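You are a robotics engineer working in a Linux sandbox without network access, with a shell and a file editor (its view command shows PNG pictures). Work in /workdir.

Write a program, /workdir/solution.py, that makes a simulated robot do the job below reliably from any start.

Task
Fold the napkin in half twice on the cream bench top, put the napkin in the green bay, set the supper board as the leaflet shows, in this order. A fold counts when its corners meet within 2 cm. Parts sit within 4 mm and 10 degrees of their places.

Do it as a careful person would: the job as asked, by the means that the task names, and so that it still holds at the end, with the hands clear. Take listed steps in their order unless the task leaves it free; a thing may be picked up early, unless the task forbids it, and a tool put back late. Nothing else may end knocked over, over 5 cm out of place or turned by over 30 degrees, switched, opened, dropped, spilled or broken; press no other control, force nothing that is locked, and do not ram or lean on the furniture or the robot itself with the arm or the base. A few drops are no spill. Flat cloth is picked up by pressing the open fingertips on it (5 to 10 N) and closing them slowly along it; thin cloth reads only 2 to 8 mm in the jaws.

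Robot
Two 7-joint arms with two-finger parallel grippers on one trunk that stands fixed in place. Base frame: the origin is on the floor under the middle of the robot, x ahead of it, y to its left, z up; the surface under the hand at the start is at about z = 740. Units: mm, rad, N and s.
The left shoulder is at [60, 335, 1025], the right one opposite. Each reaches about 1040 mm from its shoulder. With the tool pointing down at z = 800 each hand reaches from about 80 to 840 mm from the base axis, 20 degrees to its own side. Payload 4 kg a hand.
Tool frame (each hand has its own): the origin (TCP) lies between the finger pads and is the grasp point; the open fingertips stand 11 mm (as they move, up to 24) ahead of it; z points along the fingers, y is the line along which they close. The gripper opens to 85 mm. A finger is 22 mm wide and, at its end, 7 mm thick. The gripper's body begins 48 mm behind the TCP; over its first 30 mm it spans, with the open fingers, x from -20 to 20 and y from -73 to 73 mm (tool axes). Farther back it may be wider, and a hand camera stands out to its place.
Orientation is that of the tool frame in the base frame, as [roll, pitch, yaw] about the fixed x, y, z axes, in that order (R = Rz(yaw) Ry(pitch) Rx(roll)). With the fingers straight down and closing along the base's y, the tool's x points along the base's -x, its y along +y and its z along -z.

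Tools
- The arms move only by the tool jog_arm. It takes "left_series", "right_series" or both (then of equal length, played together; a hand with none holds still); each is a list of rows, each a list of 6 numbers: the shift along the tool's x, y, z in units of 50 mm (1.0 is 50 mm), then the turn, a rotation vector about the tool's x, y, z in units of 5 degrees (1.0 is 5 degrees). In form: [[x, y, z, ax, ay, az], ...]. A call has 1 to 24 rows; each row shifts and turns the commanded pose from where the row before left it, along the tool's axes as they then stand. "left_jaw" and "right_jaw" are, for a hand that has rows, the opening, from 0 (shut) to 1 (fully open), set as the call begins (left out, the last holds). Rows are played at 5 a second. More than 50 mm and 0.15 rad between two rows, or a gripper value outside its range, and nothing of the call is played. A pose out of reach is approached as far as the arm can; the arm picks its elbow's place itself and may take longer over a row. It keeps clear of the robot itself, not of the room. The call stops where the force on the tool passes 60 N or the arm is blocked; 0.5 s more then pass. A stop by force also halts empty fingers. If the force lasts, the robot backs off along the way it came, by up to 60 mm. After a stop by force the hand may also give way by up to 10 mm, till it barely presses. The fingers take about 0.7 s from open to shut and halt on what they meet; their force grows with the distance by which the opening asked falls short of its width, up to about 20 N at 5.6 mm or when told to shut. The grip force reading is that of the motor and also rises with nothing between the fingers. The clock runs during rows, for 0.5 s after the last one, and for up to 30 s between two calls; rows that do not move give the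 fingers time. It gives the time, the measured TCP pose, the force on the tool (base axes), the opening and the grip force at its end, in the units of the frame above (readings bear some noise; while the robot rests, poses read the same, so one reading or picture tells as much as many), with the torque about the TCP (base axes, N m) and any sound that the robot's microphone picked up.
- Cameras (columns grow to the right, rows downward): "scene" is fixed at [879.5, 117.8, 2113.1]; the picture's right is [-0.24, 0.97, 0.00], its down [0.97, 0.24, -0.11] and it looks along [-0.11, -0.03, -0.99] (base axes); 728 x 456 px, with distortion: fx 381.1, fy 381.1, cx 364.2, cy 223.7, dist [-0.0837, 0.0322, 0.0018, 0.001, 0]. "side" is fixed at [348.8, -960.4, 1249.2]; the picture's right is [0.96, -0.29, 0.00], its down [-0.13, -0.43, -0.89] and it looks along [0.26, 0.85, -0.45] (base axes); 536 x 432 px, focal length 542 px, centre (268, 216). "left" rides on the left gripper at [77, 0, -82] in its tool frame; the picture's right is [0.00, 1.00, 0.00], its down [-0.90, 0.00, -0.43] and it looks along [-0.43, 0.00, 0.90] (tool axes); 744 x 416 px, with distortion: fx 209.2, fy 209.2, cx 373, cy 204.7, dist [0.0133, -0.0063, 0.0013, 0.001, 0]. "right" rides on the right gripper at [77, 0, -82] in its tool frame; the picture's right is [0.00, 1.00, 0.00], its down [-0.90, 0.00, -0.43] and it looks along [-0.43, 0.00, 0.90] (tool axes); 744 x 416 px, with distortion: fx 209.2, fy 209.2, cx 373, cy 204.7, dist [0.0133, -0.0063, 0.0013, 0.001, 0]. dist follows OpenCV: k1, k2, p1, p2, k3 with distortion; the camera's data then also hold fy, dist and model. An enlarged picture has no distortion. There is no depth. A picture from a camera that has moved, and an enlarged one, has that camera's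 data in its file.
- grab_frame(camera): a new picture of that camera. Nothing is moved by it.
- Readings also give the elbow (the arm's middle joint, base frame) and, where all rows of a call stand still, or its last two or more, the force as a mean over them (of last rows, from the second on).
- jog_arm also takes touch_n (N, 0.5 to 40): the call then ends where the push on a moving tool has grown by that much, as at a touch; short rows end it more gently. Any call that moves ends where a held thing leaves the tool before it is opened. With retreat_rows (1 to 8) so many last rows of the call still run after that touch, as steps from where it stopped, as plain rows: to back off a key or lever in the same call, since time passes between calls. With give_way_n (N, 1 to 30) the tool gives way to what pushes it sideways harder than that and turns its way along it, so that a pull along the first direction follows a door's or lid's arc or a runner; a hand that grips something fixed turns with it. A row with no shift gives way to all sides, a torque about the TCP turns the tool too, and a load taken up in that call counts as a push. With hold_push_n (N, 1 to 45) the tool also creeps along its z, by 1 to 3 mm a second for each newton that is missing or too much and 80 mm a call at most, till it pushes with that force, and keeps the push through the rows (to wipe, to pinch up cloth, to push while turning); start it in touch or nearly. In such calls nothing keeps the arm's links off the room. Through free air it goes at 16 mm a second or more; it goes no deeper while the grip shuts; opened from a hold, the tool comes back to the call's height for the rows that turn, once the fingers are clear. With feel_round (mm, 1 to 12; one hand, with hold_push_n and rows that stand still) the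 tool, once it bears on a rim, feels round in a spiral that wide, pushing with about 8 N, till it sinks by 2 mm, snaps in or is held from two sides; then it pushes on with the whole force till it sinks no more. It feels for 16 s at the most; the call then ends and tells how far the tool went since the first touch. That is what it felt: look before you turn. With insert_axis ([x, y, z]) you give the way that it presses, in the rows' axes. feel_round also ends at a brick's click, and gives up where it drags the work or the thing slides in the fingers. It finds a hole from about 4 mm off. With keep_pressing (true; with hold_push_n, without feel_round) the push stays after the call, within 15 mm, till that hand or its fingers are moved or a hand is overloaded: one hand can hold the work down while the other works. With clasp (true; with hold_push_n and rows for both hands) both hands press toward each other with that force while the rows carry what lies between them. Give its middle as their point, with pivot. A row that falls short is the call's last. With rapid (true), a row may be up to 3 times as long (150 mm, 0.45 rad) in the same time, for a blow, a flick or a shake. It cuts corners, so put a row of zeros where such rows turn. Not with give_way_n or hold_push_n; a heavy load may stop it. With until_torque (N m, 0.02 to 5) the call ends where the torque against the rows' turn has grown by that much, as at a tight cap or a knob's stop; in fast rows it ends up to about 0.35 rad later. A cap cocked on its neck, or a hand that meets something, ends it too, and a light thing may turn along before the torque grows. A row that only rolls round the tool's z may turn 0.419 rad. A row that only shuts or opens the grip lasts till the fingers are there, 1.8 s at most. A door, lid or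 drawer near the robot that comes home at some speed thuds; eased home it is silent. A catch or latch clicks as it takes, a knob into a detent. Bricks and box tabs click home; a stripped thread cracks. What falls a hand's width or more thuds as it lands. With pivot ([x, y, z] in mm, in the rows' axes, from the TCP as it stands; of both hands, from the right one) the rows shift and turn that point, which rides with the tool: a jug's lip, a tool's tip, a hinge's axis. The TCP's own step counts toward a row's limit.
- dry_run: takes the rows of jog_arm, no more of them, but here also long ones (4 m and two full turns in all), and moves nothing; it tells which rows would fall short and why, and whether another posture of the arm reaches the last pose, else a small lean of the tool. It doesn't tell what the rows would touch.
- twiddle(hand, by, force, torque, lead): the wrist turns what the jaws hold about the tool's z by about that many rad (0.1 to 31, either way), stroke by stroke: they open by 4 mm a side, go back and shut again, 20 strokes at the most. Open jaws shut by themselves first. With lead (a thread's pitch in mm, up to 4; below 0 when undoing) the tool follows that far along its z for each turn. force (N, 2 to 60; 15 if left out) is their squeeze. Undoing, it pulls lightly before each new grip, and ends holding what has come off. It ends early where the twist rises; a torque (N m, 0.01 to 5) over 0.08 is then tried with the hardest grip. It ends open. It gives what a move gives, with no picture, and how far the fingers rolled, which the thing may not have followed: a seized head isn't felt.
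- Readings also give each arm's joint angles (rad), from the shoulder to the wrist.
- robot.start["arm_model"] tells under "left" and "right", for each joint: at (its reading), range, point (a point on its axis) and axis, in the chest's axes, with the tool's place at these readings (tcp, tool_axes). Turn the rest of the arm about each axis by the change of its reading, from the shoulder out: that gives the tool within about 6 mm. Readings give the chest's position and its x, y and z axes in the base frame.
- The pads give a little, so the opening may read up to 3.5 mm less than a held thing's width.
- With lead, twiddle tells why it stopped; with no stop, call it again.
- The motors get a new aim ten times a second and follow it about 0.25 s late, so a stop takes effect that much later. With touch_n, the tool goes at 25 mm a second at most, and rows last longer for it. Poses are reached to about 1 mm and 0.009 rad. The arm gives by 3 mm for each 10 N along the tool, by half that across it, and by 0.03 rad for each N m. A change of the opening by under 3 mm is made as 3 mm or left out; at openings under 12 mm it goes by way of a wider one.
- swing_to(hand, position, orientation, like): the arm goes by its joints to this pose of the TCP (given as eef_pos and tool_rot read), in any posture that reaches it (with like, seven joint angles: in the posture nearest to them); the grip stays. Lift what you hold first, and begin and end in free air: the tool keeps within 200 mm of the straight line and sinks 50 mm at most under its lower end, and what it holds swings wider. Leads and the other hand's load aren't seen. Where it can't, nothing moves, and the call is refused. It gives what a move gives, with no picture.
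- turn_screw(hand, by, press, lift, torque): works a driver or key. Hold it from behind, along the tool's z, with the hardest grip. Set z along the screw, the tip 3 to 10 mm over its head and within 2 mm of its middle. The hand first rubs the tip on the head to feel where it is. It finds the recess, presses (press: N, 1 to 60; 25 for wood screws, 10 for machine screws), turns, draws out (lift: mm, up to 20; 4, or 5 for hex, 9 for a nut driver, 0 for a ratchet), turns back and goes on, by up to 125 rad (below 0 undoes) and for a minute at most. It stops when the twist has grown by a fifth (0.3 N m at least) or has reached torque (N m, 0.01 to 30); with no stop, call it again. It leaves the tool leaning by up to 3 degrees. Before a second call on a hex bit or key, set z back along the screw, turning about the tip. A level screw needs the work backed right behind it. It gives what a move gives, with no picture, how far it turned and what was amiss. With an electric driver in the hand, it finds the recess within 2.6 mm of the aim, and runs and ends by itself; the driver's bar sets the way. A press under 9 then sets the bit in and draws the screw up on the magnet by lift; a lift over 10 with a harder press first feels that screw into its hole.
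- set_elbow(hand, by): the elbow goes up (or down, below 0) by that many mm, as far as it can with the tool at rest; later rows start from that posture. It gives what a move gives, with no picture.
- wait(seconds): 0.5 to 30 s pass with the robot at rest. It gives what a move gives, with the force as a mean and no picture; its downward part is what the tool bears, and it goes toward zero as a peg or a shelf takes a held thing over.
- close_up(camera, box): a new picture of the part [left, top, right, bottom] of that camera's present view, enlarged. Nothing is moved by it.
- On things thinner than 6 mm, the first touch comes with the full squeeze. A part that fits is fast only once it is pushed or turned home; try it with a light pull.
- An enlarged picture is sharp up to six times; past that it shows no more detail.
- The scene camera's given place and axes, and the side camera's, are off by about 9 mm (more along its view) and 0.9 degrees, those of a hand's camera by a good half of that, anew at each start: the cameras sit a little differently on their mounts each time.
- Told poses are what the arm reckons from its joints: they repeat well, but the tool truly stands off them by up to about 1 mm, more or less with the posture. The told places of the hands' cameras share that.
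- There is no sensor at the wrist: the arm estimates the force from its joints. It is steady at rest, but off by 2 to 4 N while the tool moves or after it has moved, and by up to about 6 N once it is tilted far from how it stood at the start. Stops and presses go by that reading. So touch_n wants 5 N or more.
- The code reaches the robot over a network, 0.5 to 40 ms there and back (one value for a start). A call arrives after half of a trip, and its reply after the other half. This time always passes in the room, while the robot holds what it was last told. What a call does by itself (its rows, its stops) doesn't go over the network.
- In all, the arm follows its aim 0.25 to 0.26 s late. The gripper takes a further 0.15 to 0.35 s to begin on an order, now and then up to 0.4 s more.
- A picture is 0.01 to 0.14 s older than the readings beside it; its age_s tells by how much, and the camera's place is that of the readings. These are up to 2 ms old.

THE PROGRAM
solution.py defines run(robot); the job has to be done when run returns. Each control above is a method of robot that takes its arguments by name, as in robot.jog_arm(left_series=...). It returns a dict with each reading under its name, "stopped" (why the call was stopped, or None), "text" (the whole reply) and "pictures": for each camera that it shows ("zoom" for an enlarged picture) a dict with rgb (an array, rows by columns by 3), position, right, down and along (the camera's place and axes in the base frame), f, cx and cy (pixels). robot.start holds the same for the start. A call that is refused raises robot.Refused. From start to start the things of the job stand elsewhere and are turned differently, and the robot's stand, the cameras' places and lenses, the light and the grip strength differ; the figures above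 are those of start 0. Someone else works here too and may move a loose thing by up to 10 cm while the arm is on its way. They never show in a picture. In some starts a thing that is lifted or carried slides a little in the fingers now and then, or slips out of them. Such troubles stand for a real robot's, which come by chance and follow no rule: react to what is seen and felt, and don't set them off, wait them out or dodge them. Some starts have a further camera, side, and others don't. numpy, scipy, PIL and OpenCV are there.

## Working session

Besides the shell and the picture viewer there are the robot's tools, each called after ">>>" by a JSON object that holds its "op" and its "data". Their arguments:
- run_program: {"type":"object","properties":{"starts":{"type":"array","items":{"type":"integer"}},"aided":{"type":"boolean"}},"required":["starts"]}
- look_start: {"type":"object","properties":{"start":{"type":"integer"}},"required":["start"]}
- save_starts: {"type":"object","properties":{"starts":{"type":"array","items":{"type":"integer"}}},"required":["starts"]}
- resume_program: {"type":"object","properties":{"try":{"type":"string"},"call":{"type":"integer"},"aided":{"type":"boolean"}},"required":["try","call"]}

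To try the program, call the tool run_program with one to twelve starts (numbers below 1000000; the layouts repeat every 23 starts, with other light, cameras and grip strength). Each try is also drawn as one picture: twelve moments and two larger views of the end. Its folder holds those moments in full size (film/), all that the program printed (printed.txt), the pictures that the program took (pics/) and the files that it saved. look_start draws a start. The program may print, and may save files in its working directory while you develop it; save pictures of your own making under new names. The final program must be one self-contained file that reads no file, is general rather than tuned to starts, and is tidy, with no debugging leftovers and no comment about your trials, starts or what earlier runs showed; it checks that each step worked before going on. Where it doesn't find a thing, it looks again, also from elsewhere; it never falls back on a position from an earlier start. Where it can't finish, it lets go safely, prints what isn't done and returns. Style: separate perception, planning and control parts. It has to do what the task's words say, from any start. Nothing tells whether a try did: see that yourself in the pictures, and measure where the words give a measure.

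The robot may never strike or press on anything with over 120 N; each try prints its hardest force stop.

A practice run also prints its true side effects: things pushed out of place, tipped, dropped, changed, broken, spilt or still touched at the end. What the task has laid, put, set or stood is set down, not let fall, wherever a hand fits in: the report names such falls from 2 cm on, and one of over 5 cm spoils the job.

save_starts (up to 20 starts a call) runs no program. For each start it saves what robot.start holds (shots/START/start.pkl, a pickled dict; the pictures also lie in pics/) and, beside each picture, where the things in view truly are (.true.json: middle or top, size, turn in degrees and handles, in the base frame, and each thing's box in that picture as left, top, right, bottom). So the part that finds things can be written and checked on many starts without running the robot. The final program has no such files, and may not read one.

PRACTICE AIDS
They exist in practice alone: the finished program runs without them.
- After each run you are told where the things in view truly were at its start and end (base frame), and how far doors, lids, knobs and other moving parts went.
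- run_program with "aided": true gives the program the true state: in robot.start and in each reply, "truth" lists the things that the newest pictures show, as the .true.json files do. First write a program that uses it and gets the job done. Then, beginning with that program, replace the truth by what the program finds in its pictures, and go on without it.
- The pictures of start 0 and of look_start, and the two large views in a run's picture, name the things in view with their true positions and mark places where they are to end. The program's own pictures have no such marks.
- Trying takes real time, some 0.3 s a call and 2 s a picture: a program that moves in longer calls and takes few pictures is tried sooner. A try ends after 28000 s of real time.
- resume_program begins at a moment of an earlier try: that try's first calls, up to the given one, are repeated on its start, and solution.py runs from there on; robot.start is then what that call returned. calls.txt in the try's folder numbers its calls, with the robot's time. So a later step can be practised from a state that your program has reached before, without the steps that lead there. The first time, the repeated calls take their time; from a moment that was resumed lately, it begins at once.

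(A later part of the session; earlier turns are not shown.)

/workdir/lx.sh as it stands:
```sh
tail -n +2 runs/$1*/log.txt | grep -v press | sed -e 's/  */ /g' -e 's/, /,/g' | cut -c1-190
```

```bash
cd /workdir; cat mont.py; sh lx.sh 072; python3 mont.py runs 3 500 282 '072*/s0*.png' '072*/o01.png'
```

```text
import sys,glob,cv2,numpy as np,os
# mont.py [run dir|-] cols cellw cellh pattern...
d=sys.argv[1]
if d=='-': d=sorted(glob.glob('runs/*'))[-1]
cols,w,h=map(int,sys.argv[2:5])
fs=[]
for p in sys.argv[5:] or ['pics/*.png']:
    fs+=sorted(glob.glob(os.path.join(d,p)))
fs=[f for f in fs if '/000_' not in f]
ims=[]
for f in fs:
    im=cv2.imread(f); k=min(w/im.shape[1],h/im.shape[0]); im=cv2.resize(im,None,fx=k,fy=k,interpolation=cv2.INTER_AREA)
    c=np.zeros((h,w,3),np.uint8); c[:im.shape[0],:im.shape[1]]=im[:h,:w]
    cv2.putText(c,os.path.basename(f)[:-4],(4,14),0,.5,(0,255,255),1); ims.append(c)
while len(ims)%cols: ims.append(ims[0]*0)
cv2.imwrite('v/m.png',np.vstack([np.hstack(ims[i:i+cols]) for i in range(0,len(ims),cols)])); print(d,len(fs))
[20. -0.5 -5. ] (81.2,0.1,[[72,-160,-1],[70,-156,-4],[73,156,-2],[80,151,3]])

s00 up z 4 1 3 7 10:4 32:14 (2.8,2.6,[[85,-122,-1],[83,-121,-4],[78,136,-2],[86,125,2]])
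s01 z -104 -105 -123 -117 10:6 20:19 21:20 30:32 31:29 32:27 (2.8,2.7,[[50,-180,-104],[52,-174,-105],[46,-179,-123],[33,-156,-117]])
s02 z -29 -33 -53 -45 10:7 20:27 21:21 30:29 31:23 32:16 (2.8,3.2,[[63,-135,-29],[58,-132,-33],[55,-127,-53],[54,-113,-45]])
s03 z 8 5 2 1 10:7 20:22 21:18 30:14 31:8 32:10 (2.8,2.8,[[63,-69,8],[57,-71,5],[53,-88,2],[55,-78,1]])
s04 z 8 5 3 1 10:7 20:22 21:18 30:14 31:8 32:10 (17.9,0.1,[[63,-69,8],[57,-71,5],[53,-88,3],[55,-78,1]])
o01 t407 n37 0.24 box 149 160 | -309,267,8 -311,273,5 -328,277,3 -318,275,1 10:7 20:22 21:18 30:14 31:8 32:10
runs 6
```

View /workdir/v/m.png

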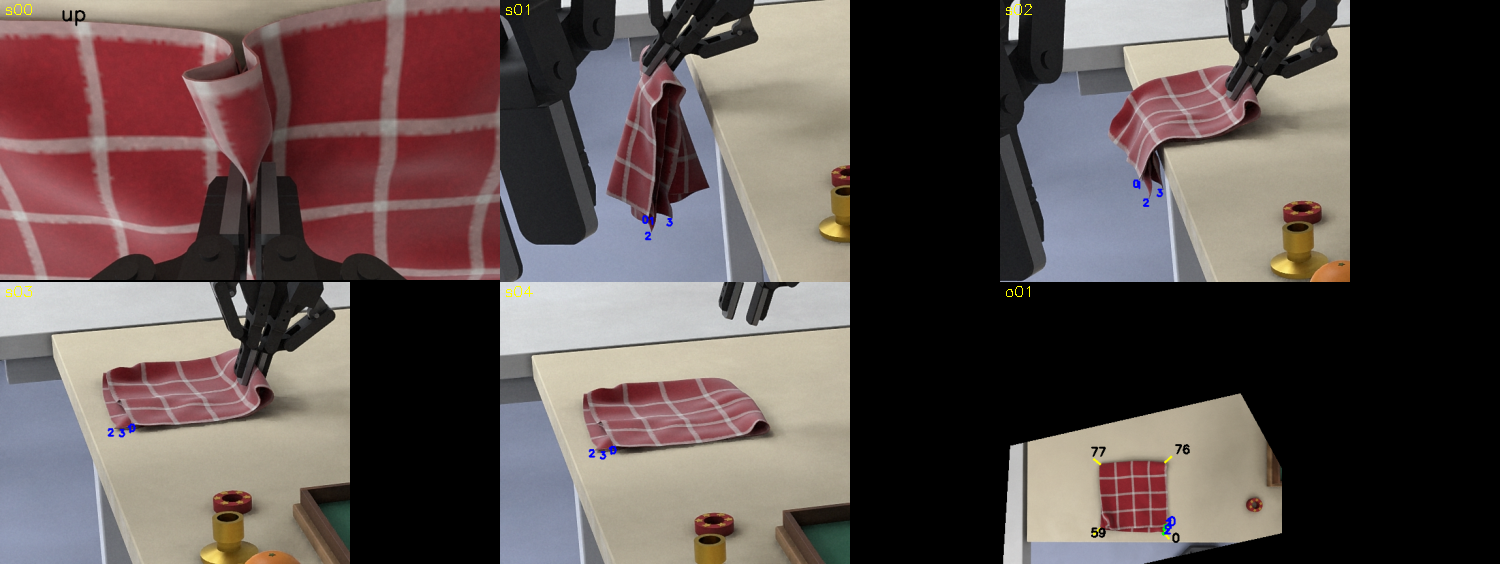

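```bash
cd /workdir; cat om.py lg.py; for s in 1 2; do echo == $s; grep -v -e press -e drawn -e pinch -e refit -e held -e gap runs/051_start$s/log.txt | sed -e 's/  */ /g' -e 's/, /,/g' | cut -c1-130 | head -60; done
```

```text
import sys,glob,cv2,numpy as np,os
# om.py runprefix [cell]  -> montage of o*.png, one try after another
ds=sorted(glob.glob(f'runs/{sys.argv[1]}*')); w=int(sys.argv[2]) if len(sys.argv)>2 else 250
pat=sys.argv[3] if len(sys.argv)>3 else 'o*.png'
cols=1500//w; ims=[]
for d in ds:
    for f in sorted(glob.glob(d+'/'+pat)):
        im=cv2.resize(cv2.imread(f),(w,w),interpolation=cv2.INTER_AREA); cv2.putText(im,d.split('start')[1]+' '+os.path.basename(f)[:-4],(3,14),0,.5,(0,0,0),2); ims.append(im)
while len(ims)%cols: ims.append(ims[0]*0)
cv2.imwrite('v/m.png',np.vstack([np.hstack(ims[i:i+cols]) for i in range(0,len(ims),cols)]))
import sys,re,glob
# lg.py run [starts] : compact spread history
for d in sorted(glob.glob(f'runs/{sys.argv[1]}_start*')):
    s=d.split('start')[1]
    if len(sys.argv)>2 and s not in sys.argv[2:]: continue
    out=[]; L=open(d+'/log.txt').read().split('\n')
    for l in L:
        if l.startswith('SPREAD'): out.append(l); break
        if re.match(r'o\d\d ',l): w=l.split(); out.append(f'| {w[0][1:]}:{w[3][1:]}')
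        elif l.startswith('  corners'): out.append(l.split()[1]+str(max(int(float(x)) for x in l.split('[')[2].strip(' ]').split())))
        elif l.startswith('  draw '): out.append('HANG' if l.count('[[')==2 else 'pull')
        elif l.startswith('  slide'): out.append('sl')
        elif l.startswith('  berth') and 'shift 0 turn 0' not in l: out.append('b')
        elif l.startswith('  pinch') and l.split()[2]=='0.0': out.append('MISS')
        elif 'STOP' in l or 'short' in l: out.append('!'+l.strip()[:12])
    print(s,' '.join(out))
== 1
CURE 0 CLOSED 5
o00 t56 n37 0.35 box 187 199 | -97,311,1 -59,231,10 -125,143,2 -237,371,1 
 corners -T-T [180. 100. 136. 92.] [146. 112. 68. 81.]
 strains []
 draw {'left': [[-220,340],[-110,475],[64,473],[174,316]]}
o01 t98 n58 0.58 box 237 287 | -62,323,1 -155,328,1 72,545,2 194,280,19 
 corners T-TT [ 85. 134. 48. 93.] [ 36. 187. 50. 13.]
 strains [11.05,8.87]
 draw {'left': [[-119,335],[-192,304],[-243,244],[-261,166]]}
o02 t124 n72 0.68 box 271 297 | -175,203,0 -291,142,11 -224,443,2 69,339,1 
 corners --TT [ 88. 180. 81. 94.] [ 25. 154. 9. 3.]
 strains [11.35]
 draw {'left': [[-204,414],[-265,364],[-299,271],[-274,176]]}
o03 t152 n87 0.45 box 185 268 | -173,193,0 -285,117,11 -301,145,3 -171,425,1 21:33
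 corners ---T [180. 113. 180. 82.] [ 53. 140. 159. 28.]
 strains []
 draw {'left': [[-172,389],[-126,499],[-27,563],[110,552]]}
o04 t176 n101 0.69 box 273 301 | -78,384,0 -181,332,11 -145,639,7 151,565,13 
 corners T-TT [ 90. 134. 86. 89.] [ 16. 160. 18. 5.]
 strains [10.1,7.06]
 draw {'left': [[-156,356],[-198,313],[-241,246],[-267,171]]}
o05 t200 n115 0.71 box 282 289 | -187,228,0 -294,139,4 -323,437,7 -13,447,12 
 corners TT-T [ 90. 84. 115. 86.] [ 4. 16. 160. 10.]
 strains [0.17,11.51]
 lay [-172.5 244.5] -180 run 210 1.83
 draw {'right': [[-273,168],[-202,152],[-165,127],[-305,127]],'left': [[-295,416],[-215,395],[-165,362],[-305,362]]}
o06 t264 n146 0.72 box 249 273 | -143,115,1 -330,94,1 -330,397,14 -85,414,2 
 corners --TT [84. 94. 85. 66.] [18. 69. 35. 33.]
 strains [8.18]
 draw {'left': [[-102,383],[-102,383],[-102,383],[-93,400]]}
o07 t289 n160 0.80 box 268 290 | -134,143,1 -320,91,3 -346,398,13 -74,437,13 
 corners TT-T [73. 83. 99. 91.] [17. 5. 66. 20.]
 strains [0.12,7.63]
 lay [-172.5 244.5] -180 run 210 1.83
 draw {'right': [[-301,122],[-219,124],[-165,127],[-305,127]],'left': [[-322,376],[-231,370],[-165,362],[-305,362]]}
o08 t357 n191 0.66 box 227 278 | -92,108,3 -318,86,8 -345,375,10 -109,396,11 
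 corners TTTT [61. 81. 91. 91.] [32. 34. 60. 48.]
 strains [0.12,11.1]
 lay [-172.5 244.5] -180 run 210 1.83
 draw {'right': [[-298,115],[-217,119],[-165,127],[-305,127]],'left': [[-321,358],[-231,359],[-165,362],[-305,362]]}
o09 t422 n222 0.66 box 233 268 | -137,117,1 -332,100,17 -330,376,18 -136,389,1 
 corners TT-T [ 79. 91. 109. 69.] [25. 59. 84. 29.]
 strains [0.12]
 lay [-172.5 244.5] -180 run 210 1.83
 draw {'right': [[-310,124],[-224,125],[-165,127],[-305,127]],'left': [[-308,360],[-223,361],[-165,362],[-305,362]]}
o10 t490 n253 0.60 box 222 266 | -96,110,3 -325,103,16 -334,378,18 -153,379,0 
 corners TT-T [ 83. 92. 123. 57.] [29. 60. 97. 28.]
 strains [0.13]
 lay [-172.5 244.5] -180 run 210 1.83
 draw {'right': [[-305,131],[-221,129],[-165,127],[-305,127]],'left': [[-316,360],[-228,361],[-165,362],[-305,362]]}
o11 t553 n284 0.56 box 217 250 | -162,143,1 -327,100,13 -329,377,19 -152,367,0 
 corners T--T [ 58. 133. 131. 66.] [ 19. 90. 101. 28.]
 strains []
 draw {'left': [[-171,347],[-132,479],[-28,570],[108,593]]}
o12 t578 n298 0.69 box 244 278 | -28,380,0 -177,434,1 -64,708,18 134,605,0 
 corners T--- [ 71. 102. 120. 79.] [ 15. 124. 64. 16.]
 strains []
 draw {'left': [[-153,461],[-197,420],[-247,358],[-287,288]]}
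o13 t600 n312 0.79 box 271 283 | -55,326,6 -293,250,4 -308,536,18 -27,566,2 
 corners -T-T [ 83. 39. 113. 102.] [20. 15. 47. 19.]
== 2
CURE 0 CLOSED 5
clear candle ring [-157.5 -542.5 0. ]
 approach candle ring right (array([-1.4,0.9,0. ]),0.9)
 hold 31.9 17.3 (array([ 0.1,-0.3,0. ]),0.91)
 lift 50.0
candle ring 93.3 True
o00 t100 n70 0.31 box 157 197 | -168,280,1 -107,226,1 -171,152,1 -304,329,1 
 corners ---T [129. 108. 126. 94.] [143. 157. 94. 60.]
 strains []
 draw {'left': [[-283,299],[-183,445],[-12,488],[145,408]]}
o01 t133 n85 0.59 box 270 270 | -101,339,1 -189,298,1 -85,535,1 184,406,1 
 corners T-T- [ 88. 135. 66. 99.] [ 33. 203. 23. 7.]
 strains []
 draw {'left': [[-157,316],[-208,285],[-255,248],[-298,205]]}
o02 t169 n105 0.59 box 263 275 | -232,244,1 -315,173,16 -255,456,1 40,356,1 
 corners T-TT [ 56. 180. 73. 91.] [ 28. 206. 16. 5.]
 strains [7.0,0.05]
 lay [-172.5 267.5] 172 run 330 0.11
 draw {'right': [[-292,198],[-172,169],[-100,139],[-320,168]],'left': [[-232,426],[-124,399],[-70,372],[-289,401]]}
o03 t233 n135 0.70 box 256 277 | -145,177,1 -342,137,1 -318,429,5 -44,373,1 
 corners T-TT [ 72. 105. 86. 65.] [25. 65. 40. 8.]
 strains [6.02]
 draw {'left': [[-68,348],[-79,426],[-134,482],[-212,494]]}
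o04 t262 n149 0.67 box 264 275 | -69,280,1 -269,134,1 -374,422,5 -231,514,1 
 corners T-TT [ 85. 135. 45. 74.] [ 32. 35. 37. 122.]
 strains [9.04]
 draw {'left': [[-261,171],[-261,171],[-261,171],[-267,152]]}
o05 t289 n163 0.68 box 253 285 | -80,261,1 -265,115,1 -386,395,-6 -225,498,1 
 corners T-TT [ 69. 180. 43. 84.] [13. 57. 56. 77.]
 strains [9.03]
 draw {'left': [[-261,152],[-261,152],[-261,152],[-273,136]]}
o06 t315 n177 0.67 box 254 272 | -96,238,1 -280,98,1 -391,375,-15 -220,481,1 
 corners T-T- [ 49. 180. 41. 90.] [ 25. 46. 36. 101.]
 strains []
 draw {'left': [[-198,451],[-112,619],[89,586],[108,383]]}
o07 t344 n192 0.62 box 241 279 | -65,374,1 -224,517,1 69,630,1 140,364,13 
 corners -TTT [180. 31. 80. 77.] [141. 34. 11. 14.]
 strains [9.87,10.48]
 draw {'left': [[-186,509],[-233,472],[-265,421],[-276,363]]}
o08 t370 n206 0.64 box 245 270 | -106,341,1 -312,345,1 -174,612,1 83,460,18 
 corners T-TT [ 54. 108. 49. 80.] [ 16. 160. 13. 4.]
 strains [11.23,0.17]
 lay [-172.5 267.5] 172 run 330 0.11
 draw {'right': [[-279,364],[-165,266],[-100,139],[-320,168]],'left': [[-161,579],[-81,493],[-70,372],[-289,401]]}
o09 t431 n236 0.79 box 273 281 | -118,110,1 -331,135,5 -323,425,5 -23,391,1 
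 corners T-TT [ 59. 180. 88. 70.] [25. 61. 18. 4.]
 strains [6.41,0.01]
 lay [-172.5 267.5] 172 run 330 0.11
 draw {'right': [[-313,164],[-185,149],[-100,139],[-320,168]],'left': [[-298,401],[-164,384],[-70,372],[-289,401]]}
o10 t498 n266 0.75 box 265 275 | -141,111,4 -346,138,2 -324,428,7 -25,376,1 
 corners T-TT [ 35. 127. 91. 68.] [27. 60. 20. 3.]
 strains [6.62]
 draw {'left': [[-51,353],[-65,430],[-121,485],[-200,495]]}
o11 t523 n280 0.74 box 273 280 | -2,315,1 -260,138,1 -375,426,7 -225,518,1 
 corners TTTT [80. 94. 69. 77.] [ 6. 19. 98. 46.]
 strains [10.01,10.52,9.05]
 draw {'left': [[-249,174],[-249,174],[-249,174],[-255,155]]}
o12 t548 n294 0.74 box 267 277 | -10,280,1 -261,120,1 -390,396,3 -212,508,1 
 corners TTTT [68. 92. 32. 77.] [ 5. 19. 76. 34.]
 strains [6.76,9.04]
```

```bash
cd /workdir; python3 lg.py 051 | cut -c1-700; python3 om.py 051_start2 214 'o[01]*.png'; python3 - <<'E'
import cv2
im=cv2.imread('/workdir/v/m.png'); print(im.shape); cv2.imwrite('/workdir/v/m.png',im[:214*3])
E
```

```text
0 | 00:.34 ---T138 pull | 01:.58 T-TT180 pull MISS | 02:.56 T-TT223 HANG | 03:.88 -TTT34 sl | 04:.93 TTT-13 sl | 05:.94 TTT-9 SPREAD 120
1 | 00:.35 -T-T146 pull MISS | 01:.58 T-TT187 pull | 02:.68 --TT154 pull | 03:.45 ---T159 pull | 04:.69 T-TT160 pull | 05:.71 TT-T160 HANG | 06:.72 --TT69 pull | 07:.80 TT-T66 HANG | 08:.66 TTTT60 HANG | 09:.66 TT-T84 HANG | 10:.60 TT-T97 HANG | 11:.56 T--T101 pull | 12:.69 T---124 pull | 13:.79 -T-T47 b sl | 14:.84 -T-T33 b sl | 15:.84 -T-T32 b sl | 16:.86 -T-T39 b | 17:.70 -TTT83 pull | 18:.39 -T--162 pull | 19:.51 -TTT181 pull | 20:.54 --T-193 pull | 21:.56 T--T186 pull | 22:.52 T--T186 HANG | 23:.69 T---47 pull
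18 | 00:.33 ---T156 pull MISS | 01:.58 T-TT190 HANG | 02:.92 -TT-32 sl | 03:.95 -TTT22 SPREAD 105
2 | 00:.31 ---T157 pull | 01:.59 T-T-203 pull MISS | 02:.59 T-TT206 HANG | 03:.70 T-TT65 pull | 04:.67 T-TT122 pull | 05:.68 T-TT77 pull | 06:.67 T-T-101 pull | 07:.62 -TTT141 pull | 08:.64 T-TT160 HANG | 09:.79 T-TT61 HANG | 10:.75 T-TT60 pull | 11:.74 TTTT98 pull | 12:.74 TTTT76 pull | 13:.74 TTT-78 pull | 14:.73 TTT-82 pull | 15:.59 TT-T141 HANG | 16:.82 TTTT28 sl | 17:.87 TTT-24 sl | 18:.88 -TT-35 b | 19:.86 T-T-28 sl | 20:.89 TTT-21 sl | 21:.90 TTT-20 sl | 22:.94 TTTT7 SPREAD 419
20 | 00:.33 T---160 pull !STOP 49 row  | 01:.32 | 02:.39 ---T142 pull | 03:.60 T-TT196 pull | 04:.82 TT-T90 HANG | 05:.63 TTT-79 HANG | 06:.60 TT-T87 pull | 07:.81 TTTT33 b sl | 08:.83 TTTT27 b sl | 09:.83 TTT-28 b sl | 10:.85 TTT-40 b | 11:.68 TTT-132 HANG | 12:.59 TTT-89 pull | 13:.63 T-TT66 pull | 14:.68 --TT114 pull | 15:.51 --T-187 pull | 16:.56 T-T-185 pull | 17:.68 TT-T52 pull | 18:.81 TT-T45 b sl | 19:.83 TTTT30 b sl | 20:.85 TT-T32 b sl | 21:.83 TT-T29 b | 22:.72 TTT-56 HANG | 23:.55 TTTT79 pull | 24:.47 -T-T172 pull
3 | 00:.36 ---T144 pull | 01:.57 T-TT204 HANG | 02:.81 TTTT29 sl | 03:.81 TTT-34 sl | 04:.86 TT-T34 sl | 05:.84 TTTT29 sl | 06:.86 TTTT24 sl | 07:.89 TTTT19 sl | 08:.88 TTTT19 sl | 09:.89 TTTT19 sl | 10:.88 TTTT20 HANG MISS MISS !STOP 186 row MISS | 11:.79 T-TT56 HANG | 12:.86 TTT-28 sl | 13:.88 TTTT19 sl | 14:.88 TT-T21 sl | 15:.88 TTT-29 sl | 16:.89 TTTT37 HANG | 17:.81 -TTT33 sl | 18:.88 TTTT23 sl | 19:.88 TTT-19 sl | 20:.88 TTT-28 sl | 21:.88 TTT-33 HANG | 22:.88 --TT40 sl | 23:.92 --TT18 sl
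5 | 00:.35 --T-149 pull MISS | 01:.67 T-T-152 pull | 02:.86 --TT79 HANG | 03:.86 TTTT25 sl | 04:.91 -TTT15 sl | 05:.91 -TTT14 SPREAD 118
7 | 00:.36 -T-T156 pull | 01:.63 T-TT192 HANG | 02:.78 T-TT49 sl | 03:.93 T-TT29 sl | 04:.96 TTTT6 SPREAD 98
(1284, 1498, 3)
```

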